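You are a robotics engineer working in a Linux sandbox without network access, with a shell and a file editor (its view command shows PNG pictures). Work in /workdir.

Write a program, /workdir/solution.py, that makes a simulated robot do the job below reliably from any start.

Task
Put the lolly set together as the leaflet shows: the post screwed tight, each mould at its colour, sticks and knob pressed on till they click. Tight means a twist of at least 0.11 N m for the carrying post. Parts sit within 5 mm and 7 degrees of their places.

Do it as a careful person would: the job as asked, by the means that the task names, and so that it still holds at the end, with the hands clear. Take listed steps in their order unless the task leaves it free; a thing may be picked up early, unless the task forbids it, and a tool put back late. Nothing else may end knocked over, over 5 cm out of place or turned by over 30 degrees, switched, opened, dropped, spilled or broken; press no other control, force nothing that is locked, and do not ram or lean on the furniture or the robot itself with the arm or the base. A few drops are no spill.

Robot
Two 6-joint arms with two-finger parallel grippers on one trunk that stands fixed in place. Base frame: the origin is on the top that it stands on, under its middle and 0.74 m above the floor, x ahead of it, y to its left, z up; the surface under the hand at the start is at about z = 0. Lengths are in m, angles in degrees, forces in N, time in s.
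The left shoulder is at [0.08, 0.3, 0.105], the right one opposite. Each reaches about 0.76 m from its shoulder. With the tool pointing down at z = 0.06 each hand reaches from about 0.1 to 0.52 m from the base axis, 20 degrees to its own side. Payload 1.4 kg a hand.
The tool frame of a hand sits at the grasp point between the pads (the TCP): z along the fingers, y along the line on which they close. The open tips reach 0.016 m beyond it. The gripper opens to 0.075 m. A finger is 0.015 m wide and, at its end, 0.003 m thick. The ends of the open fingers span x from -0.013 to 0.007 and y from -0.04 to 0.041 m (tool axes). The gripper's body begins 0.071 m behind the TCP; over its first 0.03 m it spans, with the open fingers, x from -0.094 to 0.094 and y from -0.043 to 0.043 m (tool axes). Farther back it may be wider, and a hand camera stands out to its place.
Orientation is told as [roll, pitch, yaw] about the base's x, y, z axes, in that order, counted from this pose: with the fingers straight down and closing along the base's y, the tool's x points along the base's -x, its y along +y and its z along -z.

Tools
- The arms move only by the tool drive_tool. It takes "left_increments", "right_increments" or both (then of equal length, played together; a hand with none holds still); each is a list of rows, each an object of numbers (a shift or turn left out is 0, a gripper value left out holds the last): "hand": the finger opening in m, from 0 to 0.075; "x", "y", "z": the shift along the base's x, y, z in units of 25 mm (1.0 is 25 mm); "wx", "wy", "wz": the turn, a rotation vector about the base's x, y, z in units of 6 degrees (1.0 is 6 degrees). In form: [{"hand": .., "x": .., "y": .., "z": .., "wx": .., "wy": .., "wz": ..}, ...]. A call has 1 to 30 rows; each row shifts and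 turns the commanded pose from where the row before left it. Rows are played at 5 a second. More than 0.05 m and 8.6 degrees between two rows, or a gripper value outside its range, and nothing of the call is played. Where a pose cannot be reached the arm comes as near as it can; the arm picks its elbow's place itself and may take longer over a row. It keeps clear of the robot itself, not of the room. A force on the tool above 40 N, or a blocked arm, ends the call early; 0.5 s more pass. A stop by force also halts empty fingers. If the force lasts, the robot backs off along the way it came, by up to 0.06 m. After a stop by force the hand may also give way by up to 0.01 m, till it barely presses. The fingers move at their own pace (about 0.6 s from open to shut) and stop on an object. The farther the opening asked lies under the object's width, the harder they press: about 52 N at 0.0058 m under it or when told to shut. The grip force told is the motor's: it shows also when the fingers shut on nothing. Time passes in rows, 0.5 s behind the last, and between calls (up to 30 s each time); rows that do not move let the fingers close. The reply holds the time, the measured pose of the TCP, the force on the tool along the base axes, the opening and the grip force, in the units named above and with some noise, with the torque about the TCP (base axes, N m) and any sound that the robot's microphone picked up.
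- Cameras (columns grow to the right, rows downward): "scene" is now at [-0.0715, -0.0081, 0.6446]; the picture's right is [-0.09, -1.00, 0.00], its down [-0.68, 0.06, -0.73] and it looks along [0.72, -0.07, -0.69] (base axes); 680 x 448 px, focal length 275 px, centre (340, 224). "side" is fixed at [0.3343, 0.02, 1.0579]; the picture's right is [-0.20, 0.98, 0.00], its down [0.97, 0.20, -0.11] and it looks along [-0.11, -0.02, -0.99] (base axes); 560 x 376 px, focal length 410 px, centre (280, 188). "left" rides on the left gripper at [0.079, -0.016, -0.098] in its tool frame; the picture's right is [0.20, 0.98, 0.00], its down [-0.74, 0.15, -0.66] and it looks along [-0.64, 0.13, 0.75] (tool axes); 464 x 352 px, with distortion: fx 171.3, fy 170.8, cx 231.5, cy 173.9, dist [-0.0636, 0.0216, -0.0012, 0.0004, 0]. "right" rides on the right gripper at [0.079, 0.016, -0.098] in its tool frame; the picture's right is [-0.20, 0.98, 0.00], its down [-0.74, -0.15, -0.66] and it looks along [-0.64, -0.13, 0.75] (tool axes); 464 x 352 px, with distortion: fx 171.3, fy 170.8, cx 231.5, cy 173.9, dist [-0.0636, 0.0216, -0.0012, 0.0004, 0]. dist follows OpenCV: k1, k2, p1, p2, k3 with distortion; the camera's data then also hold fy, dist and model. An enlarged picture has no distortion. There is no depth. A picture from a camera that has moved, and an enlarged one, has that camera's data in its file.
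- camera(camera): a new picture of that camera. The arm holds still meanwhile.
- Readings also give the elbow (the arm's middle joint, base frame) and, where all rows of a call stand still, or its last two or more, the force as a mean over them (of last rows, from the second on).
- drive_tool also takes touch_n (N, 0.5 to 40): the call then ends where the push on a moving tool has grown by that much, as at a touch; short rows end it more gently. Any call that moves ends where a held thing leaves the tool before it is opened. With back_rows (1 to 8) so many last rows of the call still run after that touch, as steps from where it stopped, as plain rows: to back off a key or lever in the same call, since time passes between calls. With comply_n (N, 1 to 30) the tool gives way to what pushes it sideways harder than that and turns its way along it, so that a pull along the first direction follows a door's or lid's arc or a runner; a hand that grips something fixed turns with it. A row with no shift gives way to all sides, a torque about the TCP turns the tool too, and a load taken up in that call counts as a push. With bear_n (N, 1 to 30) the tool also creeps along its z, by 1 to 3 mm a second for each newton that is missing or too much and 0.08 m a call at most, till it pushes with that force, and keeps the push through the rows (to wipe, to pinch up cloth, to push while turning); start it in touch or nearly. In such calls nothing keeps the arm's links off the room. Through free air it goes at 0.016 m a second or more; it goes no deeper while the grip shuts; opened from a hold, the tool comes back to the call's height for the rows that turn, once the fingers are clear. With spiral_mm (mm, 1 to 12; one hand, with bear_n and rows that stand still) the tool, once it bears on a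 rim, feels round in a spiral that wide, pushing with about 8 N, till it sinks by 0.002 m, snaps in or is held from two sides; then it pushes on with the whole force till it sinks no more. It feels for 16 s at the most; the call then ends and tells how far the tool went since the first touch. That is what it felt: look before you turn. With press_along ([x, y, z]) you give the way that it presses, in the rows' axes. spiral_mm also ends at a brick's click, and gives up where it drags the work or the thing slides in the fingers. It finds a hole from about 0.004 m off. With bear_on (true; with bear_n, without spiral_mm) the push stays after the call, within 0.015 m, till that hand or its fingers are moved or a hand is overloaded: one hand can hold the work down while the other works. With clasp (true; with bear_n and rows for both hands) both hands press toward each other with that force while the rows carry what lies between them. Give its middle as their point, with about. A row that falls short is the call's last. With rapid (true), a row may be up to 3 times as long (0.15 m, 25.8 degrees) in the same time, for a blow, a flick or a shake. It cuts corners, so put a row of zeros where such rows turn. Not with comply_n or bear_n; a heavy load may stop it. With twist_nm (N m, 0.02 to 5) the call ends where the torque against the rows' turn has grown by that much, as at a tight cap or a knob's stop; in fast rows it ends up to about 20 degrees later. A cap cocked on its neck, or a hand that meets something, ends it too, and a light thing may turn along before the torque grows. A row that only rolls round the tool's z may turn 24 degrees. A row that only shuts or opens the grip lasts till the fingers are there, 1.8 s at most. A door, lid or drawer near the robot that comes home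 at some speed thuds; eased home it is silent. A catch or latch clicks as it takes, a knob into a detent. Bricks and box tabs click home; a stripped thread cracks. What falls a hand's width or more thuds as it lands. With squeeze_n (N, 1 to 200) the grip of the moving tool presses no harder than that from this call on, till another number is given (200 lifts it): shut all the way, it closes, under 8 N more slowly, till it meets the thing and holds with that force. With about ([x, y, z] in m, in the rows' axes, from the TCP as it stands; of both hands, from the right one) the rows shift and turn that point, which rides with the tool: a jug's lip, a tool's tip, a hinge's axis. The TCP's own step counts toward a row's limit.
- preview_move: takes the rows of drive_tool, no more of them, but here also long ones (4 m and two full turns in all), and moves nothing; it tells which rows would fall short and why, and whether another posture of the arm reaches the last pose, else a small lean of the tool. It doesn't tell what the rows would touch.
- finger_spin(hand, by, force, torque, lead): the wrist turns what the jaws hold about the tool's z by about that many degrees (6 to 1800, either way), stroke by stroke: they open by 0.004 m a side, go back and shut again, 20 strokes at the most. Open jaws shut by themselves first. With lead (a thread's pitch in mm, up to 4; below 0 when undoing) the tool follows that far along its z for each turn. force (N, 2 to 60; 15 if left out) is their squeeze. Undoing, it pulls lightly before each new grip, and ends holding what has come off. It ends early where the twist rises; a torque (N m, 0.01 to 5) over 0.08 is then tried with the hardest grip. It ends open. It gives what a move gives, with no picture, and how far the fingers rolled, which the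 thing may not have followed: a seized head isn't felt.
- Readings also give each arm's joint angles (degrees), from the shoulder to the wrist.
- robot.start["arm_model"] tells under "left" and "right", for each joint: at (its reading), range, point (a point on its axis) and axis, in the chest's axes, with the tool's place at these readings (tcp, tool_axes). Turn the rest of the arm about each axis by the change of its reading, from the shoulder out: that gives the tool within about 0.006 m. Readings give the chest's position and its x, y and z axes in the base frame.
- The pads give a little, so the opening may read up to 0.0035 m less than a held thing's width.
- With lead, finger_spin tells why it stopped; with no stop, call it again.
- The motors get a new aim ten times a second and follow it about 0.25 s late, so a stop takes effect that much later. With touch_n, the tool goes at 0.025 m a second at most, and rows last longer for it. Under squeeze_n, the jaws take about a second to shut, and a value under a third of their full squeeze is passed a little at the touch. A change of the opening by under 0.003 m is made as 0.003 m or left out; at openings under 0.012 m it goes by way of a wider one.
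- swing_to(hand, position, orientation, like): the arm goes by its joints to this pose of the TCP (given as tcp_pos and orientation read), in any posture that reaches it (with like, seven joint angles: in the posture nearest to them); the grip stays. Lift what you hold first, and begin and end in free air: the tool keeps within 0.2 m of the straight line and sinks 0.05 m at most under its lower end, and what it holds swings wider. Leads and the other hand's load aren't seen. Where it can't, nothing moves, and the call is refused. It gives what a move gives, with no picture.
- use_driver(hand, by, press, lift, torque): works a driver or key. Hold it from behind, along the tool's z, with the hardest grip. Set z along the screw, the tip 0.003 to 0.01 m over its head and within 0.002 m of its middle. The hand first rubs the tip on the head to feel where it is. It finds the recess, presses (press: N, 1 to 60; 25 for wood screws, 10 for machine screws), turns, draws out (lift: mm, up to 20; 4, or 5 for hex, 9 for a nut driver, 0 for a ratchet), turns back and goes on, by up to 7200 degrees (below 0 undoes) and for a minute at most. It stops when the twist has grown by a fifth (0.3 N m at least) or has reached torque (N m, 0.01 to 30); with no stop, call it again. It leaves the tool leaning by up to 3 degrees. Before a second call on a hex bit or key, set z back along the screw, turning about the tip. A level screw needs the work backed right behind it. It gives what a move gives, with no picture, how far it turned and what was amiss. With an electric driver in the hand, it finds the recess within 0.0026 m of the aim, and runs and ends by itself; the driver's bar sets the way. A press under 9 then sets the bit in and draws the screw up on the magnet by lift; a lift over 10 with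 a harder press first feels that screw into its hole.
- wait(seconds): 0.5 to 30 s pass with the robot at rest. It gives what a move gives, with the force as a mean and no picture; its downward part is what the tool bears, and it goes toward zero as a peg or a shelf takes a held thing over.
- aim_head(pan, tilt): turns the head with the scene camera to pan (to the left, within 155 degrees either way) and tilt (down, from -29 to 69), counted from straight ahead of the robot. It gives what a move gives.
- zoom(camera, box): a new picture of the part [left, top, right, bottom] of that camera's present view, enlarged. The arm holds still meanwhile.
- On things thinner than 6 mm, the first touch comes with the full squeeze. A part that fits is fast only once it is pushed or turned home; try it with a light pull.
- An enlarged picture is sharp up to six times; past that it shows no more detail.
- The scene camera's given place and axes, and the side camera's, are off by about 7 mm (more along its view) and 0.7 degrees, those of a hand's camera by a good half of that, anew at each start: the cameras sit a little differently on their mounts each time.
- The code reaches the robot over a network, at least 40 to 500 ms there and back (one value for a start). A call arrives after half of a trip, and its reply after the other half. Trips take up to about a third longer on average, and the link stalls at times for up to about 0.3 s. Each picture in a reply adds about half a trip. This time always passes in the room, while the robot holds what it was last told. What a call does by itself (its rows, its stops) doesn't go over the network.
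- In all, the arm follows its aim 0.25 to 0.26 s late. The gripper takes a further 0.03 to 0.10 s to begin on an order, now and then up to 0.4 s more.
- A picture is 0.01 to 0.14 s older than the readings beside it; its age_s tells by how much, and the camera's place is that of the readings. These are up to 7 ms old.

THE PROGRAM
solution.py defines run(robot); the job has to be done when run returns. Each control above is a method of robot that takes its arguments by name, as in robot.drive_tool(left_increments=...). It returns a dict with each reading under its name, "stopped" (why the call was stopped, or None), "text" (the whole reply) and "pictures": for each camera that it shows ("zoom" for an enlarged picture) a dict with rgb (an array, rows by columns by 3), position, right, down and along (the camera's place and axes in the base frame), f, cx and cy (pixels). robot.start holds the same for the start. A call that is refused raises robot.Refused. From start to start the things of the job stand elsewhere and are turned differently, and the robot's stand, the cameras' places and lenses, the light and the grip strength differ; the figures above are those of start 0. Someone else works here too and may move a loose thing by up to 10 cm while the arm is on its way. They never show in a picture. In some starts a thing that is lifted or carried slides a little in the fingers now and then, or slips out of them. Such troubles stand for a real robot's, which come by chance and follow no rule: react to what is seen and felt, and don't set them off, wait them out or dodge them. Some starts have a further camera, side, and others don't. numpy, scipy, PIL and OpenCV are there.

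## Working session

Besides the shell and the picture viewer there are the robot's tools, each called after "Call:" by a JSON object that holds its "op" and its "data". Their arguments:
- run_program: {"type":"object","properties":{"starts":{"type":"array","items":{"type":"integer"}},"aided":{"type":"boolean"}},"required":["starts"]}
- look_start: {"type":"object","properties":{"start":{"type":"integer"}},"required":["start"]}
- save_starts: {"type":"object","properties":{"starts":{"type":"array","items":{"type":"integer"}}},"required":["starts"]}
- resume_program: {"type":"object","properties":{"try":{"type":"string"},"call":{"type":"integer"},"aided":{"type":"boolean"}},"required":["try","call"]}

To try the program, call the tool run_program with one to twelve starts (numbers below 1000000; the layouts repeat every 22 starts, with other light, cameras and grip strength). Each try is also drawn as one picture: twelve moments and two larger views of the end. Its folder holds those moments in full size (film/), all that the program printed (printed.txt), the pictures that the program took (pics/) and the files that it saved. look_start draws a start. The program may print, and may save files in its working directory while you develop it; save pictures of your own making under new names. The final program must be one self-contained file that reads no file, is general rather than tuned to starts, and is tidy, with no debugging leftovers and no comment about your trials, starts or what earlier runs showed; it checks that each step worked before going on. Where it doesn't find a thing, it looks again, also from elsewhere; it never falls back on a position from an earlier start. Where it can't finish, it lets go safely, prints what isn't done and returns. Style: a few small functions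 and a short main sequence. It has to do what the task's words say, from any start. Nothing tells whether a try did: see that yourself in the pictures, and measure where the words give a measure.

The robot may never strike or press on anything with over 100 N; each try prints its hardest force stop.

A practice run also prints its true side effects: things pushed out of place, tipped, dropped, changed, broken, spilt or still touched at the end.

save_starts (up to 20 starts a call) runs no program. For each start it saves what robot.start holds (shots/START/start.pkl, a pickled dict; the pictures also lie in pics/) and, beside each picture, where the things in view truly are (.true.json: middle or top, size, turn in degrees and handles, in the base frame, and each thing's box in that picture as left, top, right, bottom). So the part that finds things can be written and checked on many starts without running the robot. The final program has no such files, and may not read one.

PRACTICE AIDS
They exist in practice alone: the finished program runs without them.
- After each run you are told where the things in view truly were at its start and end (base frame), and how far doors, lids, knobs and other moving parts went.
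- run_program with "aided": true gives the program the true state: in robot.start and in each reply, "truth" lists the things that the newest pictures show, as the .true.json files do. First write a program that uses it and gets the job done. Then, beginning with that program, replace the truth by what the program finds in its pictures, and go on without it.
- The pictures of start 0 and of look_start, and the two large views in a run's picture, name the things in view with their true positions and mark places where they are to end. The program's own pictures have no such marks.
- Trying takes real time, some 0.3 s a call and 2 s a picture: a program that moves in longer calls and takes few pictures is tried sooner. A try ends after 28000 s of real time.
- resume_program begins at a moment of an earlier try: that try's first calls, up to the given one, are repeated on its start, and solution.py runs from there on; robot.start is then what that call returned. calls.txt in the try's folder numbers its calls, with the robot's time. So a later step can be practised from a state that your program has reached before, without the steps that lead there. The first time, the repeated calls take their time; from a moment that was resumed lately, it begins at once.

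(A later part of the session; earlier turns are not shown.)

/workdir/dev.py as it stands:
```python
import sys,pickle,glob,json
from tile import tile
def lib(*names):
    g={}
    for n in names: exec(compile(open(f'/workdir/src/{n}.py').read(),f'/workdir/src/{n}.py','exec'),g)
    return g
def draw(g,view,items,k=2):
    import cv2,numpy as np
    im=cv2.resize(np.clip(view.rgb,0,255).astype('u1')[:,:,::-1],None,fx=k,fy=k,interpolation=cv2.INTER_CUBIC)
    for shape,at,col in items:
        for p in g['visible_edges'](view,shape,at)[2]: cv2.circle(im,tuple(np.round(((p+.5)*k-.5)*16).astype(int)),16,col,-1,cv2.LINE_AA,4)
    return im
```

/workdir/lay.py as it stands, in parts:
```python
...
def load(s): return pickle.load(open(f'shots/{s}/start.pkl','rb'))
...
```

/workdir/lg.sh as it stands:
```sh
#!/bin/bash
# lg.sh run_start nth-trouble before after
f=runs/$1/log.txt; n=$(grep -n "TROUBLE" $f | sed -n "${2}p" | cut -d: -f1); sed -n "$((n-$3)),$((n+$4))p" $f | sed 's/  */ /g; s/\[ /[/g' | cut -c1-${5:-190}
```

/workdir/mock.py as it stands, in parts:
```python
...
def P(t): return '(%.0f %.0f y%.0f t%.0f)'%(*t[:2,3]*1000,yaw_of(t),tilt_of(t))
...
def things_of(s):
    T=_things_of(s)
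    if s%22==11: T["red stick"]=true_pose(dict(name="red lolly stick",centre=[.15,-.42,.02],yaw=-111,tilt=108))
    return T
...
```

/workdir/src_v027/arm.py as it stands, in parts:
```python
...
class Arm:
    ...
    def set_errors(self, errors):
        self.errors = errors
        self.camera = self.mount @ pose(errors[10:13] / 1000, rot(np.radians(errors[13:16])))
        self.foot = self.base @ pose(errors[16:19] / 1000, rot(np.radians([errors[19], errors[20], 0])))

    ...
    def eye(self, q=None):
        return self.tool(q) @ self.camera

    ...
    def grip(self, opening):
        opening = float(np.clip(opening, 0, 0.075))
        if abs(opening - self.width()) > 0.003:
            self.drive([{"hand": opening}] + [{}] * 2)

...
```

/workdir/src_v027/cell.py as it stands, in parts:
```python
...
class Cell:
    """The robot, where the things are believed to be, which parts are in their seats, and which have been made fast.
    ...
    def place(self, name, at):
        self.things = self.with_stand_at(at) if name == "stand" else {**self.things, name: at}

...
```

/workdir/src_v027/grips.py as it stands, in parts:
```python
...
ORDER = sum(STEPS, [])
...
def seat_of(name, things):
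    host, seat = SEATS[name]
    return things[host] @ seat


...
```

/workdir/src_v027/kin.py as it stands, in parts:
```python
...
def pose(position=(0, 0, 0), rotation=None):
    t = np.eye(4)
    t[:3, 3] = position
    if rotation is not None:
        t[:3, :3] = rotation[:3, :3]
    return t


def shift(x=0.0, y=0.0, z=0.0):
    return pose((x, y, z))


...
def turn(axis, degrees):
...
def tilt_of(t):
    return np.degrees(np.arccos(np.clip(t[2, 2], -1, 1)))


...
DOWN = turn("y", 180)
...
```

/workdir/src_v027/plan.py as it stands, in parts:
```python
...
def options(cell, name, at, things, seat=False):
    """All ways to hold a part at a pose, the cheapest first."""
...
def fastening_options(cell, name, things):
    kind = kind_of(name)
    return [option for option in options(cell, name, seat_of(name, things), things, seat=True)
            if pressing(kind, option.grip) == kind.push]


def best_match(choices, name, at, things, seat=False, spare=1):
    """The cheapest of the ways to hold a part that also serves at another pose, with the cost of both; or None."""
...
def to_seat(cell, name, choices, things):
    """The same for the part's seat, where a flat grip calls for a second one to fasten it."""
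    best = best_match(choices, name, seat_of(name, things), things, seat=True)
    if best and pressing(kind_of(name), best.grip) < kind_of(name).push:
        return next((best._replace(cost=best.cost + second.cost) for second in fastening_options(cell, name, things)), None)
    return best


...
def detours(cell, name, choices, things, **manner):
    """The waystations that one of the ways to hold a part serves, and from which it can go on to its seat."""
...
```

```bash
cd /workdir; ls runs/027_start55 | grep -v "^d[0-9]\|^v[0-9]"; tail -14 runs/027_start55/log.txt | sed 's/  */ /g; s/\[ /[/g' | cut -c1-175; cat runs/027_start55/printed.txt | tail -5; echo 28; ./lg.sh 027_start28 1 16 3 175; echo 43;  ./lg.sh 027_start43 1 8 14 175
```

```text
log.txt
pics
printed.txt
solution.py
4957.2 #2230 fit hand1 red stick pic 370 share 0.89 n 208/234 moved [-0.4 0.5 0.4 | -0.4 -0.1 -0.0] vs truth [7.2 3.5 -2.2 | 0.1 0.9 -0.1]
4959.6 #2231 slid r z67 [-0.2 1.4 0.5 | 0.3 -0.2 -0.1] F[4.7 2.1 1.7] M[-0.01 0.04 -0.02] dq[-0.12 0.23 -0.29 0.43 0.06 -0.23] w27.0 push 0
4963.2 #2232 slid r z27 [0.8 -0.8 0.2 | 0.1 -0.2 -0.3] F[-1.4 -2. -0.1] M[0.03 -0.02 0. ] dq[0.12 0.22 -0.36 0.37 -0.09 -0.19] w27.0 push 0
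4963.2 #2233 fit hand1 red stick pic 371 share 0.83 n 189/227 moved [-0.0 -0.4 -0.5 | -0.0 0.0 -0.1] vs truth [7.2 3.1 -2.7 | 0.1 0.9 -0.2]
4967.6 #2235 > LIFT_OUT right:red stick
4970.0 #2236 slid r z32 [-0.1 -1.1 -0.6 | -0.3 0.0 -0.0] F[-3. -2.2 -1.6] M[0.03 -0.02 0.02] dq[0.02 -0.03 -0.11 -0.07 -0.22 0.03] w9.9 push 0
4973.6 #2237 slid r z67 [1.4 0.7 -1.4 | 0.2 -0.4 -0.0] F[1.3 1. -0.7] M[0.02 0. 0.03] dq[-0. 0.15 -0.59 0.87 -0.12 -0.04] w9.9 push 0
4976.4 #2239 fit hand1 red stick pic 372 share 0.76 n 139/183 moved [0.4 -0.8 -0.9 | -0.4 -0.1 0.3] vs truth [7.8 3.6 -2.5 | -0.3 0.6 -0.0]
4976.4 #2239 > DELIVER right:red stick
4976.4 #2240 fit hand1 stand pic 373 share 0.99 n 408/412 moved [0.0 -0.0 0.0 | 0.0 0.0 0.0] vs truth [8.3 4.0 0.0 | 0.0 0.0 -0.4]
4976.4 #2240 > SET_DOWN right:red stick
4976.4 #2240 > BEST_DETOUR red stick [right tilt100 w11 cost0.0]
4976.4 #2240 < best_detour [11.6261 (420.0 -48.1 17.1 y0.0 t108.0) right tilt100 w11 cost1.0] 0.8s
4976.4 #2240 route r 1 0.0s [40. 47. 49. 80. -7. -48.]
Looking again, because the red stick does not get home
Looking again, because the red stick does not get home
Looking again, because the red stick does not get home
Looking again, because the red stick does not get home
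Looking again, because the red stick does not get home
28
1196.8 #472 route l 3 0.2s [12. -35. 100. 48. 0. 0.]
1212.0 #475 route r 3 0.1s [61. 3. 83. 64. 27. 38.]
1223.5 #480 fit hand1 knob pic 61 share 0.96 n 107/111 moved [-0.6 0.5 0.0 | 0.1 0.3 2.7] vs truth [3.5 -8.5 -0.4 | 0.4 0.2 132.9]
1227.2 #481 slid r z221 [0.7 0.7 0.7 | 0.3 -0.4 -0.2] F[-0.8 -0.7 -1.3] M[-0.01 -0.02 0.01] dq[-0.07 0.09 -0.13 0.38 -0.33 -0.21] w49.9 push 0
1231.0 #482 slid r z186 [-0.0 0.5 0.6 | 0.1 -0.0 -0.1] F[-0.7 -1.4 -1.6] M[0.01 0.03 -0.01] dq[-0.05 -0.08 0.2 -0.11 -0.06 -0.18] w49.9 push 0
1231.0 #483 fit hand1 knob pic 62 share 0.95 n 102/107 moved [-0.0 -0.1 0.0 | -0.0 -0.0 -0.1] vs truth [3.5 -8.6 -0.4 | 0.3 0.2 132.9]
1240.0 #486 > CARRY_ALONG right:knob (-1.4 1.2 186.0 y159.8 t140.3) [(286.0 -19.3 0.0 y35.3 t0.0) (276.0 -9.3 0.0 y42.8 t0.0) (266.0 -9.3 0.0 y50.3 t0.0)]
1244.0 #487 slid r z202 [0.2 -2.2 -1.3 | -0.6 -0.1 -0.1] F[-0.6 -1.7 -0.2] M[0.03 -0.06 0.02] dq[0.01 -0.6 -0.88 -1.56 0.29 0.13] w30.6 push -2
1255.9 #489 slid r z202 [-0.5 -3.5 -0.5 | -0.4 0.0 -0.4] F[0.9 0.8 0.2] M[-0.09 0.03 0. ] dq[0.17 -0.12 -1.23 -0.81 -1.44 -0.21] w29.4 push -2
1259.5 #490 slid r z186 [-3.4 -1.0 14.8 | 2.2 -0.1 -0.1] F[0.1 -0.2 5.8] M[-0.12 0.09 0.07] dq[0.33 1.71 0.58 -0.43 1.42 -0.23] w27.8 push 0
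1259.5 #490 < carry_along False 28.0s
1259.5 #490 > CARRY_ALONG right:knob (-1.4 1.2 186.0 y159.8 t140.3) [(256.0 20.7 0.0 y140.3 t0.0) (256.0 10.7 0.0 y132.8 t0.0) (256.0 10.7 0.0 y125.3 t0.0)]
1263.7 #491 slid r z202 [-1.4 0.3 0.1 | 0.8 -0.1 0.3] F[-1.4 -0.3 -4.8] M[0.11 -0.02 0.01] dq[-0. 0.07 -1.68 0.22 -0.64 0.15] w27.8 push -2
1275.5 #493 slid r z202 [-1.5 -0.6 0.2 | -0.1 -0.1 0.7] F[-1. -1.2 -3.4] M[0.06 -0.03 0.03] dq[-0.15 -0.2 -1.07 -1.11 0.79 0.59] w27.6 push -2
1279.2 #494 slid r z186 [-1.2 -0.8 15.4 | 0.9 -1.7 1.0] F[-1.9 1.1 5.6] M[-0.41 0.03 -0.01] dq[-0.44 1.44 1.24 -0.58 -0.62 1.13] w27.6 push 0
1279.2 #494 < carry_along False 27.8s
1279.2 #494 TROUBLE in carry_stand something is in the stand's way
1279.2 #494 > GET_BEARINGS 
1279.2 #494 > FREE_HAND left:None
1279.2 #494 > FREE_HAND right:knob
43
 774.9 #374 slid l z82 [1.2 -0.5 1.8 | -0.1 -0.1 -0.1] F[-0.5 -1. 0.1] M[0.01 0.04 -0.01] dq[-0.13 -0.02 0.35 -0.09 -0.17 -0.23] w61.7 push 0
 774.9 #375 fit hand1 orange mould pic 44 share 0.97 n 100/103 moved [0.3 1.0 0.7 | -0.0 0.1 -0.2] vs truth [-5.8 -17.6 0.8 | 0.0 -0.3 -0.4]
 779.4 #377 > LIFT_OUT left:orange mould
 783.6 #378 slid l z132 [-1.3 0.7 -3.7 | 0.6 0.6 -0.4] F[-1.2 0.8 -0.4] M[0.03 0.01 0.02] dq[0.01 -0.21 -0.38 -0. -0.21 -0.42] w44.6 push 0
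 786.5 #380 fit hand1 orange mould pic 45 share 0.92 n 103/112 moved [-0.4 -0.2 0.3 | -0.6 0.9 0.0] vs truth [-6.2 -19.3 0.1 | -0.5 0.7 -1.6]
 786.5 #380 > DELIVER left:orange mould
 786.5 #381 fit hand1 stand pic 46 share 1.00 n 474/474 moved [-1.3 0.7 -0.1 | 0.0 0.0 0.2] vs truth [-9.7 -17.5 0.3 | -0.0 0.0 -0.8]
 786.5 #381 > INSERT left:orange mould
 786.5 #381 TROUBLE in insert there is no free way for the left arm
 786.5 #381 > GET_BEARINGS 
 786.5 #381 > FREE_HAND left:orange mould
 798.3 #383 slid l z206 [-0.2 0.0 -1.6 | 0.1 0.1 0.1] F[-0.1 0.7 -0.3] M[-0.03 -0.03 -0.03] dq[0.1 -0.09 -0.21 0.04 0.19 0.19] w44.6 push 0
 798.3 #383 > FREE_HAND right:None
 798.3 #383 route l 1 0.0s [12. -35. 100. 48. 0. 0.]
 801.9 #385 fit hand1 stand pic 47 share 1.00 n 476/476 moved [0.3 -0.0 0.0 | -0.0 -0.0 0.0] vs truth [-9.4 -17.6 0.0 | -0.0 -0.0 -0.8]
 801.9 #387 seated 3 fast 3 errors
 801.9 #388 fit hand1 orange mould pic 48 share 0.91 n 100/110 moved [0.6 0.2 1.0 | -0.4 0.6 -0.1] vs truth [-4.8 -17.5 1.1 | -28.5 -4.8 176.8]
 801.9 #388 > DELIVER left:orange mould
 801.9 #389 fit hand1 stand pic 49 share 1.00 n 476/476 moved [-0.0 0.0 0.0 | -0.0 -0.0 0.0] vs truth [-9.4 -17.6 0.0 | -0.0 -0.0 -0.8]
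 801.9 #389 > INSERT left:orange mould
 801.9 #389 route l 5 1.1s [-69. 7. 105. 42. -43. -49.]
 820.0 #396 fit hand1 orange mould pic 50 share 0.93 n 103/111 moved [-0.9 0.3 -0.6 | -0.0 0.0 0.0] vs truth [-8.4 -18.3 0.4 | -0.2 0.4 179.2]
 820.0 #397 fit hand1 stand pic 51 share 0.87 n 281/322 moved [-1.1 -1.5 -0.0 | -0.0 0.0 -0.1] vs truth [-10.5 -19.1 -0.0 | -0.0 0.0 -0.9]
```

```bash
cd /workdir; ./lg.sh 027_start37 1 125 -95 165 | grep -v SINK; echo ...; ./lg.sh 027_start37 1 4 34 165 | grep -v SINK
```

```text
 890.6 #352 slid r z220 [-0.3 0.2 0.2 | -0.0 0.2 -0.0] F[-1.3 -0.3 -0.3] M[0.02 -0.02 0.01] dq[0.02 -0.14 0.2 -0.22 0.17 -0.04] w50.5 push 0
 893.8 #354 fit hand1 knob pic 38 share 0.98 n 110/112 moved [-0.6 0.3 -0.8 | -0.4 -0.3 0.2] vs truth [1.5 6.5 -0.3 | -0.6 0.1 52.4]
 893.8 #355 fit hand1 stand pic 39 share 0.99 n 198/201 moved [2.0 1.3 0.1 | 0.0 0.0 0.2] vs truth [1.1 5.9 0.1 | 0.0 0.0 0.1]
 893.8 #355 > LONGEST_STROKE [(253.1 -10.1 0.0 y23.1 t0.0) (243.1 -10.1 0.0 y30.6 t0.0) (233.1 -20.1 0.0 y38.1 t0.0)]
 893.8 #355 < longest_stroke [left tilt30 w34 cost0.0 [(253.1 -10.1 0.0 y23.1 t0.0) (243.1 -10.1 0.0 y30.6 t0.0) (233.1 -20.1 0.0 y38.1 t0.0)]] 0.1s
 893.8 #355 > TAKE knob left tilt30 w34 cost0.0
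 897.9 #356 route r 2 0.0s [-12. -35. 100. 48. 0. 0.]
 905.5 #358 route l 3 0.2s [-57. 5. 79. 65. 7. 6.]
 917.6 #363 fit hand1 knob pic 40 share 0.98 n 108/110 moved [0.7 -0.7 0.4 | -0.0 -0.1 -1.4] vs truth [1.8 5.1 -0.4 | -0.1 -0.0 49.7]
 921.0 #364 slid l z221 [-1.1 0.8 -1.5 | 0.2 0.4 -0.1] F[0. -0.5 -0.5] M[0.01 0. 0.02] dq[-0.02 0.01 -0.24 -0.17 -0.22 -0.04] w50.2 push 0
 924.8 #365 slid l z186 [-0.9 0.5 -0.1 | 0.0 0.1 -0.1] F[-0.9 -1.2 -0.2] M[-0.02 0.01 0.02] dq[0.04 0.12 -0.13 -0.07 -0.08 -0.05] w50.2 push 0
 924.8 #366 fit hand1 knob pic 41 share 0.94 n 103/110 moved [0.3 0.1 -0.2 | -0.0 0.1 0.2] vs truth [2.1 5.2 -0.6 | -0.0 0.1 49.9]
 930.7 #368 > CARRY_ALONG left:knob (0.4 1.3 185.5 y88.8 t149.9) [(253.1 -10.1 0.0 y23.1 t0.0) (243.1 -10.1 0.0 y30.6 t0.0) (233.1 -20.1 0.0 y38.1 t0.0)]
 935.0 #369 slid l z201 [-1.2 2.2 -4.2 | 0.9 0.7 0.1] F[-0.9 1.3 -4.8] M[-0.02 0.01 0.01] dq[-0.06 -0.94 -0.93 -1.81 0.15 -0. ] w31.9 push -2
 938.6 #370 slid l z201 [-0.4 1.9 -0.8 | 0.0 0.3 -0.3] F[1.5 -0.2 -2.9] M[-0.02 0. -0.04] dq[-0.26 -0.33 -1.1 -1.29 -0.5 -0.44] w31.9 push -2
 942.3 #371 slid l z185 [-0.1 0.7 -0.2 | 0.3 0.2 -0.1] F[-0.1 -1.3 2.4] M[0.05 -0.01 -0.04] dq[-0.06 -0.21 0.3 -0.49 -0.08 -0.11] w31.9 push 0
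 942.3 #371 < carry_along True 14.1s
 942.3 #371 > LET_GO left:knob
 949.8 #374 slid l z221 [-0.6 0.9 0.2 | 0.1 0.1 -0.1] F[1.6 -1. 1.6] M[0.01 -0.02 -0.03] dq[-0. 0.13 -0.06 -0.16 -0.07 -0.07] w49.8 push 0
 953.0 #376 fit hand1 knob pic 42 share 0.96 n 106/110 moved [0.2 0.5 1.1 | -0.3 -0.1 -0.7] vs truth [2.0 6.2 -0.2 | -0.0 0.1 49.1]
 953.0 #377 fit hand1 stand pic 43 share 0.99 n 255/258 moved [0.4 1.3 0.2 | -0.0 0.0 0.5] vs truth [1.5 6.2 0.2 | -0.0 0.0 0.6]
 953.0 #377 > TAKE yellow mould left tilt45 w46 cost1.1
 953.0 #377 route l 3 0.1s [10. -18. 127. 25. 7. 4.]
 970.3 #383 fit hand1 yellow mould pic 44 share 0.86 n 122/142 moved [1.4 -0.5 -0.4 | 0.1 0.6 0.1] vs truth [2.0 7.2 -0.5 | 0.0 0.6 -0.5]
 973.8 #384 slid l z131 [-1.1 0.0 -0.5 | 0.1 -0.0 -0.0] F[-0.2 -0.2 -0.4] M[0.02 0. 0. ] dq[-0. 0.29 -0.34 0.1 0.04 -0.11] w61.9 push 0
 978.3 #385 slid l z81 [-0.9 -0.5 1.8 | 0.2 -0.1 -0.1] F[-0.4 -0.4 0. ] M[-0.02 0.05 0.01] dq[0.17 0.5 -0.01 -0.33 0.18 -0.05] w61.9 push 0
 978.3 #386 fit hand1 yellow mould pic 45 share 0.00 n 0/0 moved [0.0 0.0 0.0 | 0.0 0.0 0.0] vs truth [2.0 7.2 -0.5 | 0.0 0.6 -0.5]
 984.1 #388 > LIFT_OUT left:yellow mould
 988.9 #389 slid l z131 [-2.6 -0.0 -3.7 | 0.0 0.7 0.2] F[-1. -1. -0.6] M[0. -0.01 0.04] dq[0.05 -0. -0.46 -0.22 0.26 0.06] w44.5 push 0
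 992.2 #391 fit hand1 yellow mould pic 46 share 0.82 n 125/153 moved [0.0 0.2 1.4 | 0.0 0.3 -0.0] vs truth [1.0 7.5 0.1 | 0.1 1.4 -0.4]
 992.2 #391 > DELIVER left:yellow mould
...
1306.2 #497 slid l z91 [1.9 -0.6 6.4 | -0.8 -0.8 0.4] F[-0.4 1. 2.6] M[0.12 0. 0. ] dq[-0.01 0.78 0.37 -0.03 0.42 0.17] w44.8 push 0
1308.8 #498 slid l z90 [1.7 -0.3 6.5 | -0.6 -0.7 0.3] F[-0.6 -0.4 6.7] M[0.11 0.05 0.04] dq[-0.07 1.29 1.27 1.79 0.19 0.11] w44.8 push 2
1310.5 #499 slid l z101 [0.2 0.2 -3.0 | 0.1 0.0 0.2] F[-0.2 1.2 -2.9] M[-0.11 -0.03 -0.01] dq[0.06 -0.22 -0.5 0.63 0.21 0.11] w44.8 push 0
1310.5 #499 TROUBLE in lower the yellow mould does not come down where it should
1310.5 #499 > GET_BEARINGS 
1310.5 #499 > FREE_HAND left:yellow mould
1317.8 #501 slid l z173 [-1.8 3.1 -4.4 | 0.8 0.4 0.3] F[-0.6 -0.7 -1.7] M[0. -0.01 -0.01] dq[0.11 0.14 -0.57 -0.47 0.45 0.11] w44.8 push 0
1317.8 #501 > FREE_HAND right:None
1317.8 #501 route l 1 0.0s [12. -35. 100. 48. 0. 0.]
1322.6 #503 fit hand1 stand pic 50 share 0.98 n 461/470 moved [-2.3 4.5 -0.0 | 0.0 0.1 2.0] vs truth [1.9 6.7 0.3 | -0.0 0.1 0.5]
1322.6 #505 seated 2 fast 2 errors
1322.6 #506 fit hand14 yellow mould pic 51 share 0.62 n 69/111 moved [2.7 0.3 -0.3 | -0.1 -3.6 -0.4] vs truth [-5.3 6.1 14.8 | 19.0 6.2 -178.7]
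1322.6 #506 > DELIVER left:yellow mould
1322.6 #507 fit hand1 stand pic 52 share 1.00 n 464/464 moved [0.2 0.1 0.0 | -0.0 0.0 0.0] vs truth [2.0 6.7 0.0 | -0.0 0.0 0.5]
1322.6 #507 > INSERT left:yellow mould
1322.6 #507 route l 1 0.0s [-52. -29. 137. 18. -0. -3.]
1339.0 #511 fit hand9 yellow mould pic 53 share 0.83 n 139/168 moved [-0.5 0.7 -15.8 | 4.9 3.5 0.1] vs truth [2.1 4.8 0.3 | 4.4 -3.6 -179.6]
1339.0 #512 fit hand1 stand pic 54 share 0.88 n 269/305 moved [-0.3 -0.4 0.4 | -0.0 -0.0 -0.0] vs truth [1.7 6.3 0.4 | -0.0 -0.0 0.4]
1339.0 #512 > LOWER left:yellow mould (259.6 62.4 6.4 y40.4 t0.0) 0.0280 0.0140
1344.1 #513 slid l z148 [-0.4 0.2 -0.9 | -0.3 0.0 -0.1] F[-0.2 0.1 -0.5] M[0.01 0.01 0.02] dq[-0.11 0.27 -0.47 0.4 -0.3 -0.04] w44.8 push 0
1347.2 #514 slid l z133 [-0.1 0.1 0.6 | -0.3 0.0 -0.0] F[-1. 1.3 -0.3] M[0. 0. 0.01] dq[-0.12 0.22 -0.1 0.09 -0.23 0.02] w44.8 push 0
1357.0 #517 slid l z126 [-1.0 -0.3 0.8 | -0.1 -0.1 -0.1] F[-0.5 -0.2 -0.8] M[-0.03 -0.01 -0.02] dq[0.21 0.19 0.03 -0.13 0.09 0.05] w44.8 push 0
1360.3 #518 slid l z120 [-0.7 -1.1 1.1 | -0.2 -0.2 -0.1] F[0.4 -0.1 -1.2] M[-0.02 0.02 -0.01] dq[0.31 0.16 -0.01 0.14 0.18 0.09] w44.8 push 0
1363.3 #519 slid l z114 [0.5 -0.6 1.9 | -0.2 -0.3 0.1] F[-0.1 -0.3 -0.2] M[-0.01 0.02 0.04] dq[0.09 0.09 0.23 -0.03 0.19 0.02] w44.8 push 0
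1366.3 #520 slid l z109 [-0.3 -0.8 2.1 | -0.1 -0.1 -0.0] F[0. -0.1 0.5] M[-0.02 0.04 -0.04] dq[0.22 0.05 0.41 -0.37 0.17 0.11] w44.8 push 0
1369.3 #521 slid l z104 [-1.1 -0.8 2.3 | -0.1 -0.3 -0.1] F[-0.5 0.8 -0.5] M[-0.04 -0.05 -0.07] dq[0.38 0.33 0.18 -0.23 0.26 0.07] w44.8 push 0
1372.5 #522 slid l z99 [0.2 -0.3 3.0 | -0.2 -0.2 -0.0] F[-0.2 -0.7 -1.1] M[-0.03 0.01 0.06] dq[0.01 0.28 0.37 -0.36 0.03 -0.03] w44.8 push 0
1375.2 #523 slid l z98 [-0.9 -0.6 1.1 | 0.1 -0.1 -0.1] F[-1.2 0.3 0.4] M[-0.04 0.01 0.02] dq[0.3 0.08 0.22 -0.32 0.18 0.04] w44.8 push 0
1377.9 #524 slid l z98 [-1.0 -0.4 0.3 | -0.0 -0.1 -0.2] F[-0.9 -0.3 -1.5] M[-0.05 0.02 -0.01] dq[0.24 0.17 -0.07 -0.01 0.07 -0.07] w44.8 push 0
1380.7 #525 slid l z98 [-0.5 0.3 -0.5 | 0.1 0.0 -0.1] F[-0.4 -0.3 3.2] M[0.03 0.07 -0.01] dq[0.05 0.58 0.68 2.19 -0.05 -0.07] w44.8 push 2
1380.7 #525 < lower (256.8 65.8 97.7 y130.4 t132.0) 53.8s
1380.7 #525 > LET_GO left:yellow mould
1388.7 #528 slid l z148 [-1.4 -0.5 -2.1 | 0.1 0.1 -0.2] F[-0.7 -1. 0.2] M[0. -0.03 -0.03] dq[0.3 0.05 -0.43 0.28 0.06 0.08] w61.9 push 0
1392.0 #530 fit hand1 yellow mould pic 55 share 0.79 n 119/151 moved [1.4 0.3 -2.0 | 1.3 1.4 -0.1] vs truth [3.1 5.5 -1.6 | -2.0 2.2 -180.0]
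1392.0 #530 > FETCH orange mould
1392.0 #530 > BEST_STATION [orange mould red mould]
```

```bash
cd /workdir; grep "TAKE\|< best_detour\|< best_station\|TROUBLE\|INSERT" runs/027_start55/log.txt | sed 's/  */ /g' | awk '$1>1000' | cut -c1-150 | head -50; ./lg.sh 027_start37 1 95 -78 165 | grep -v SINK
```

```text
1096.5 #524 < best_station (210.8 -0.5 0.0 y156.8 t0.0) 14.0s
1096.5 #524 > TAKE knob right tilt40 w34 cost0.0
1167.8 #546 > TAKE yellow stick right tilt15 w24 cost3.2
1198.0 #560 > INSERT right:yellow stick
1283.8 #591 > TAKE orange stick right tilt45 w24 cost2.1
1318.2 #605 > INSERT right:orange stick
1388.5 #631 < best_detour [15.6198 (420.0 -48.1 17.1 y0.0 t108.0) right tilt73 w11 cost7.9] 0.9s
1388.5 #631 > TAKE red stick right tilt73 w11 cost7.9
1430.6 #650 < best_detour [7.9470 (420.0 -48.1 17.1 y0.0 t108.0) right tilt71 w11 cost0.3] 0.9s
1480.6 #670 < best_detour [11.3683 (420.0 -48.1 17.1 y0.0 t108.0) right tilt70 w11 cost3.7] 0.8s
1480.6 #670 > TAKE red stick right tilt70 w11 cost3.7
1511.9 #685 < best_detour [7.9477 (420.0 -48.1 17.1 y0.0 t108.0) right tilt70 w11 cost0.3] 0.9s
1554.8 #704 < best_detour [11.3501 (420.0 -48.1 17.1 y0.0 t108.0) right tilt70 w11 cost3.7] 1.0s
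1554.8 #704 > TAKE red stick right tilt70 w11 cost3.7
1586.8 #719 < best_detour [7.9486 (420.0 -48.1 17.1 y0.0 t108.0) right tilt71 w11 cost0.3] 1.0s
1630.5 #738 < best_detour [11.3773 (420.0 -48.1 17.1 y0.0 t108.0) right tilt70 w11 cost3.7] 1.9s
1630.5 #738 > TAKE red stick right tilt70 w11 cost3.7
1659.8 #752 < best_detour [7.9764 (420.0 -48.1 17.1 y0.0 t108.0) right tilt71 w11 cost0.3] 0.9s
1708.6 #773 < best_detour [11.3771 (420.0 -48.1 17.1 y0.0 t108.0) right tilt70 w11 cost3.7] 1.0s
1708.6 #773 > TAKE red stick right tilt70 w11 cost3.7
1740.5 #788 < best_detour [7.9468 (420.0 -48.1 17.1 y0.0 t108.0) right tilt71 w11 cost0.3] 0.9s
1785.5 #808 < best_detour [11.3513 (420.0 -48.1 17.1 y0.0 t108.0) right tilt70 w11 cost3.7] 0.9s
1785.5 #808 > TAKE red stick right tilt70 w11 cost3.7
1819.8 #824 < best_detour [8.0549 (420.0 -48.1 17.1 y0.0 t108.0) right tilt71 w11 cost0.4] 0.8s
1876.6 #853 < best_detour [11.3573 (420.0 -48.1 17.1 y0.0 t108.0) right tilt70 w11 cost3.7] 0.9s
1876.6 #853 > TAKE red stick right tilt70 w11 cost3.7
1927.1 #871 < best_detour [8.2389 (420.0 -48.1 17.1 y0.0 t108.0) right tilt71 w11 cost0.6] 1.0s
1970.4 #890 < best_detour [11.3552 (420.0 -48.1 17.1 y0.0 t108.0) right tilt70 w11 cost3.7] 1.0s
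1970.4 #890 > TAKE red stick right tilt70 w11 cost3.7
2002.0 #905 < best_detour [7.9431 (420.0 -48.1 17.1 y0.0 t108.0) right tilt71 w11 cost0.3] 1.0s
2045.2 #924 < best_detour [11.3963 (420.0 -48.1 17.1 y0.0 t108.0) right tilt70 w11 cost3.7] 1.0s
2045.2 #924 > TAKE red stick right tilt70 w11 cost3.7
2077.0 #939 < best_detour [7.9483 (420.0 -48.1 17.1 y0.0 t108.0) right tilt71 w11 cost0.3] 0.9s
2122.6 #959 < best_detour [11.3973 (420.0 -48.1 17.1 y0.0 t108.0) right tilt70 w11 cost3.7] 0.9s
2122.6 #959 > TAKE red stick right tilt70 w11 cost3.7
2159.7 #976 < best_detour [8.0614 (420.0 -48.1 17.1 y0.0 t108.0) right tilt71 w11 cost0.4] 0.9s
2205.4 #996 < best_detour [11.3517 (420.0 -48.1 17.1 y0.0 t108.0) right tilt70 w11 cost3.7] 1.0s
2205.4 #996 > TAKE red stick right tilt70 w11 cost3.7
2234.5 #1010 < best_detour [8.0045 (420.0 -48.1 17.1 y0.0 t108.0) right tilt70 w11 cost0.3] 0.9s
2281.2 #1030 < best_detour [11.4106 (420.0 -48.1 17.1 y0.0 t108.0) right tilt70 w11 cost3.7] 1.0s
2281.2 #1030 > TAKE red stick right tilt70 w11 cost3.7
2315.9 #1046 < best_detour [7.9941 (420.0 -48.1 17.1 y0.0 t108.0) right tilt71 w11 cost0.3] 0.8s
2368.4 #1071 < best_detour [12.6584 (420.0 -48.1 17.1 y0.0 t108.0) right tilt90 w11 cost4.0] 1.2s
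2368.4 #1071 > TAKE red stick right tilt90 w11 cost4.0
2412.0 #1089 < best_detour [8.7191 (420.0 -48.1 17.1 y0.0 t108.0) right tilt89 w11 cost0.1] 0.7s
2457.9 #1109 < best_detour [12.5070 (420.0 -48.1 17.1 y0.0 t108.0) right tilt90 w11 cost4.0] 1.1s
2457.9 #1109 > TAKE red stick right tilt90 w11 cost4.0
2495.2 #1126 < best_detour [8.6517 (420.0 -48.1 17.1 y0.0 t108.0) right tilt89 w11 cost0.1] 0.9s
2533.5 #1143 < best_detour [12.3444 (420.0 -48.1 17.1 y0.0 t108.0) right tilt70 w11 cost3.8] 0.9s
2533.5 #1143 > TAKE red stick right tilt70 w11 cost3.8
 992.2 #391 > DELIVER left:yellow mould
 992.2 #392 fit hand1 stand pic 47 share 1.00 n 463/463 moved [-0.3 -0.0 -0.0 | -0.0 0.0 -0.1] vs truth [1.3 6.2 0.2 | -0.0 0.0 0.5]
 992.2 #392 > INSERT left:yellow mould
 992.2 #392 route l 3 0.1s [-50. -21. 129. 25. 3. -1.]
1006.1 #397 fit hand1 yellow mould pic 48 share 0.91 n 101/111 moved [0.3 -0.3 0.1 | 0.2 -0.1 0.0] vs truth [1.6 5.5 0.1 | 0.5 0.0 -179.8]
1006.1 #398 fit hand1 stand pic 49 share 0.91 n 297/326 moved [-0.1 -0.0 0.3 | -0.0 0.0 0.0] vs truth [1.1 6.2 0.3 | -0.0 0.0 0.5]
1006.1 #398 > LOWER left:yellow mould (264.6 57.3 6.3 y38.5 t0.0) 0.0280 0.0140
1010.4 #399 slid l z131 [1.0 -0.4 0.5 | -0.1 -0.1 -0.0] F[0.1 -0.4 0.3] M[0. -0.03 -0.04] dq[-0.12 -0.14 0.14 0.1 -0.09 -0.14] w44.5 push 0
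1013.5 #400 slid l z116 [0.4 0.1 -0.0 | -0.0 -0.2 0.3] F[0.1 0.1 -0.9] M[-0.01 -0.01 0.02] dq[0.11 0.04 -0.1 0.18 0.41 0.22] w44.5 push 0
1030.0 #405 slid l z110 [0.9 -0.8 2.4 | -0.4 -0.2 0.1] F[0.2 -1.2 -0.6] M[0. -0.03 0.04] dq[-0.05 0.13 0.24 0.06 -0. 0.1 ] w44.5 push 0
1033.0 #406 slid l z105 [0.6 -0.9 3.8 | -0.5 -0.2 0.0] F[0.4 0.3 1.4] M[0.02 0.01 0. ] dq[-0.05 0.28 0.4 -0.16 -0.1 0.1 ] w44.5 push 0
1035.9 #407 slid l z102 [0.7 -1.0 2.8 | -0.4 -0.3 0.0] F[-0.4 -0.3 -0.5] M[-0.02 0. 0.01] dq[-0.04 0.22 0.22 0.08 -0.06 0.04] w44.5 push 0
1039.0 #408 slid l z98 [0.6 -0.8 3.7 | -0.4 -0.2 0.0] F[-0.3 -0.1 -0.3] M[0.03 0.02 -0.01] dq[-0.07 0.26 0.46 -0.29 -0.11 0.09] w44.5 push 0
1042.3 #409 slid l z94 [1.0 -1.7 3.1 | -0.4 -0.4 0.1] F[0.4 0.2 0. ] M[-0.01 -0.03 0. ] dq[0.15 0.13 0.29 0.19 0.2 0.09] w44.8 push 0
1045.1 #410 slid l z91 [1.5 -2.3 6.9 | -0.7 -0.5 0.0] F[0. 0.2 3.2] M[0.15 0.08 0. ] dq[0.02 0.4 0.82 -0.3 -0.01 0.07] w44.8 push 0
1047.9 #411 slid l z90 [1.0 -2.0 6.4 | -0.7 -0.5 -0.2] F[-0.7 0.1 3.6] M[0.09 0.05 0. ] dq[-0.02 0.99 1.48 1.78 -0.3 -0.05] w44.8 push 2
```

```bash
cd /workdir; awk '$1>1425 && $1<1482' runs/027_start55/log.txt | sed 's/  */ /g; s/\[ /[/g' | grep -v "slid\|SINK" | cut -c1-170; grep "errors" runs/027_start55/log.txt | head -1; grep "locate" runs/027_start55/log.txt | head -5 | cut -c1-170; grep -n "^ *[0-9.]* #[0-9]* > LOWER" runs/027_start55/log.txt | head -8 | cut -c1-120
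```

```text
1430.6 #649 fit hand1 red stick pic 85 share 0.95 n 138/145 moved [-0.4 0.1 -2.0 | 0.2 -0.7 0.3] vs truth [7.4 3.5 -0.6 | 0.7 -0.2 0.5]
1430.6 #649 > DELIVER right:red stick
1430.6 #650 fit hand1 stand pic 86 share 1.00 n 411/413 moved [0.1 0.1 0.0 | 0.0 0.0 -0.0] vs truth [8.3 4.0 0.0 | 0.0 0.0 -0.4]
1430.6 #650 > SET_DOWN right:red stick
1430.6 #650 > BEST_DETOUR red stick [right tilt71 w11 cost0.0]
1430.6 #650 < best_detour [7.9470 (420.0 -48.1 17.1 y0.0 t108.0) right tilt71 w11 cost0.3] 0.9s
1430.6 #650 route r 3 0.3s [31. 27. 84. 49. -32. -51.]
1444.6 #655 fit hand1 red stick pic 87 share 0.94 n 137/146 moved [0.1 -0.0 0.0 | 0.2 0.1 0.2] vs truth [7.8 3.7 -2.0 | 1.1 0.5 -0.0]
1444.6 #655 > LOWER right:red stick (420.0 -48.1 17.1 y0.0 t108.0) 0.0050 0.0080
1471.3 #665 < lower (420.2 -16.5 37.0 y-90.4 t142.9) 31.4s
1471.3 #665 > LET_GO right:red stick
1480.6 #670 fit hand1 red stick pic 88 share 0.92 n 173/188 moved [0.0 -0.4 -0.7 | 1.6 -0.3 -0.3] vs truth [7.6 3.9 -2.6 | 0.7 0.3 0.5]
1480.6 #670 > FETCH red stick
1480.6 #670 > BEST_STATION [red stick]
1480.6 #670 > BEST_DETOUR red stick [right tilt70 w11 cost3.4 right tilt80 w11 cost3.6 right tilt90 w11 cost3.8]
1480.6 #670 < best_detour [11.3683 (420.0 -48.1 17.1 y0.0 t108.0) right tilt70 w11 cost3.7] 0.8s
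1480.6 #670 > TAKE red stick right tilt70 w11 cost3.7
1480.6 #670 route r 1 0.0s [30. 27. 87. 46. -33. -51.]
 231.3 #123 seated 0 fast 0 errors [ 0.67  0.43  0.12  1.08  2.61 -3.5   0.05  0.02  0.34 -1.16  3.98 -0.17 -1.37 -0.13  0.51  0.25 15.63  8.97 -0.99  0.28 -1.03] [-0.3   0.01  0.08 -2.81 -0.38 -1.86  0.08  0.09  0.28 -1.3  -0.49 -1.79  2.29  0.   -0.03 -0.06 -1.18  5.62  1.64  0.03 -0.58]
  14.1 #11 fit locate? 4.2s stand pic 1 share 0.72 n 373/516 moved [-1.2 1.3 -0.3 | 0.6 1.8 -0.0] vs truth [-2.2 3.8 -0.3 | 0.5 2.1 -0.2]
  14.1 #14 fit locate 1.8s low rack pic 2 share 0.96 n 254/264 moved [0.0 -0.2 -0.1 | 0.0 0.0 -0.0] vs truth 
  14.1 #15 fit locate 1.2s tall rack pic 3 share 0.93 n 264/284 moved [0.1 -0.1 -0.1 | 0.1 0.0 0.0] vs truth [7.8 3.2 -0.1 | 0.1 -0.0 -0.0]
  14.1 #16 fit locate 1.3s post pic 4 share 0.95 n 121/128 moved [0.3 -0.3 0.0 | -0.0 0.1 -1.2] vs truth [8.4 2.6 -0.1 | 0.0 0.0 -4.3]
  14.1 #17 fit locate 11.1s knob pic 5 share 0.98 n 87/89 moved [-0.1 -0.5 0.0 | 0.0 -0.0 -1.3] vs truth [8.0 3.1 0.5 | 0.0 -0.0 88.4]
75: 269.6 #141 > LOWER right:post (336.0 -50.9 33.8 y73.0 t0.0) 0.0120 0.0090
218: 649.6 #334 > LOWER right:knob (333.6 -51.2 158.6 y63.4 t0.1) 0.0110 0.0080
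253: 752.9 #376 > LOWER left:yellow mould (324.4 30.2 6.3 y66.6 t0.0) 0.0280 0.0140
288: 836.7 #415 > LOWER left:orange mould (294.2 -36.1 6.1 y66.9 t0.0) 0.0280 0.0140
326: 938.2 #460 > LOWER left:red mould (265.7 -101.0 5.8 y66.8 t0.0) 0.0280 0.0140
415:1206.1 #565 > LOWER right:yellow stick (130.6 -8.3 93.8 y156.5 t0.8) 0.0560 0.0450
453:1328.3 #610 > LOWER right:orange stick (196.4 -36.8 93.9 y157.0 t0.7) 0.0560 0.0450
497:1444.6 #655 > LOWER right:red stick (420.0 -48.1 17.1 y0.0 t108.0) 0.0050 0.0080
```

```bash
cd /workdir; cat > t2.py <<'E'
from mock import *
np.set_printoptions(precision=1,suppress=True,linewidth=200)
s=11;cell=Cell(types.SimpleNamespace(start=load(s)));T=things_of(s);cell.doubts={}
cell.arms[0].set_errors(np.array([0.67,0.43,0.12,1.08,2.61,-3.5,0.05,0.02,0.34,-1.16,3.98,-0.17,-1.37,-0.13,0.51,0.25,15.63,8.97,-0.99,0.28,-1.03]))
cell.arms[1].set_errors(np.array([-0.3,0.01,0.08,-2.81,-0.38,-1.86,0.08,0.09,0.28,-1.3,-0.49,-1.79,2.29,0.,-0.03,-0.06,-1.18,5.62,1.64,0.03,-0.58]))
cell.things={n:shift(.008,.004)@t for n,t in T.items()}
cell.seated=ORDER[:7];cell.fast=set(cell.seated);cell.place('stand',shift(.212,0)@turn('z',156.8))
name='red stick';at=shift(.42,-.0481,.0171)@turn('x',108)
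for d in [np.eye(4),shift(z=-.0015),shift(z=-.0027)@pose((0,0,0))]:
  for rx in (0,1.6):
    cell.things[name]=d@at@turn('x',rx)
    ch=options(cell,name,cell.things[name],cell.things);on=options(cell,name,seat_of(name,cell.things),cell.things,seat=True)
    b=best_match(on,name,cell.things[name],cell.things)
    print(len(ch),len(on),b and (b.cost,b.arm.side,b.grip.width,b.grip.cost,tilt_of(b.hold@DOWN)),to_seat(cell,name,ch,cell.things) is not None,len(fastening_options(cell,name,cell.things)))
print([(o.arm.side[0],round(o.grip.width*1000),round(o.cost,1)) for o in ch])
for d in itertools.islice(detours(cell,name,ch,cell.things),20): print(round(d.cost,1),P(d.at))
E
python t2.py
```

```text
10 57 (np.float64(7.694004531966185), 'right', 0.023600000000000003, 4.083333333333333, np.float64(75.00000000000001)) True 36
12 57 (np.float64(7.774448613004342), 'right', 0.023600000000000003, 4.083333333333333, np.float64(75.00000000000001)) True 36
8 57 None False 36
9 57 None False 36
9 57 None False 36
9 57 None False 36
[('r', 11, np.float64(3.4)), ('r', 11, np.float64(3.6)), ('r', 11, np.float64(3.8)), ('r', 11, np.float64(4.6)), ('r', 11, np.float64(5.6)), ('r', 11, np.float64(5.8)), ('r', 11, np.float64(6.0)), ('r', 11, np.float64(7.1)), ('r', 10, np.float64(10.2))]
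11.3 (420 -48 y0 t108)
```

```bash
cd /workdir; stat -c '%y %n' runs/027_start55/log.txt runs/027_start55/printed.txt runs/027_start55/solution.py runs/027_start55/pics runs/027_start49/log.txt runs/027_start49/film.png; ls runs/027_start55/pics | wc -l; ls runs/027_start55/pics | sort -n | tail -3; du -sh runs; df -h /workdir | tail -1
```

```text
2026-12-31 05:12:43.337286094 +0000 runs/027_start55/log.txt
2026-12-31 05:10:01.689279276 +0000 runs/027_start55/printed.txt
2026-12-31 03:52:18.364986036 +0000 runs/027_start55/solution.py
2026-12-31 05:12:42.368603680 +0000 runs/027_start55/pics
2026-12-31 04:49:46.001228000 +0000 runs/027_start49/log.txt
1970-01-01 00:00:00.000000000 +0000 runs/027_start49/film.png
834
2325_zoom.png
2326_zoom.json
2326_zoom.png
3.9G	runs
/dev/vda        252G  5.4G   76G   7% /
```

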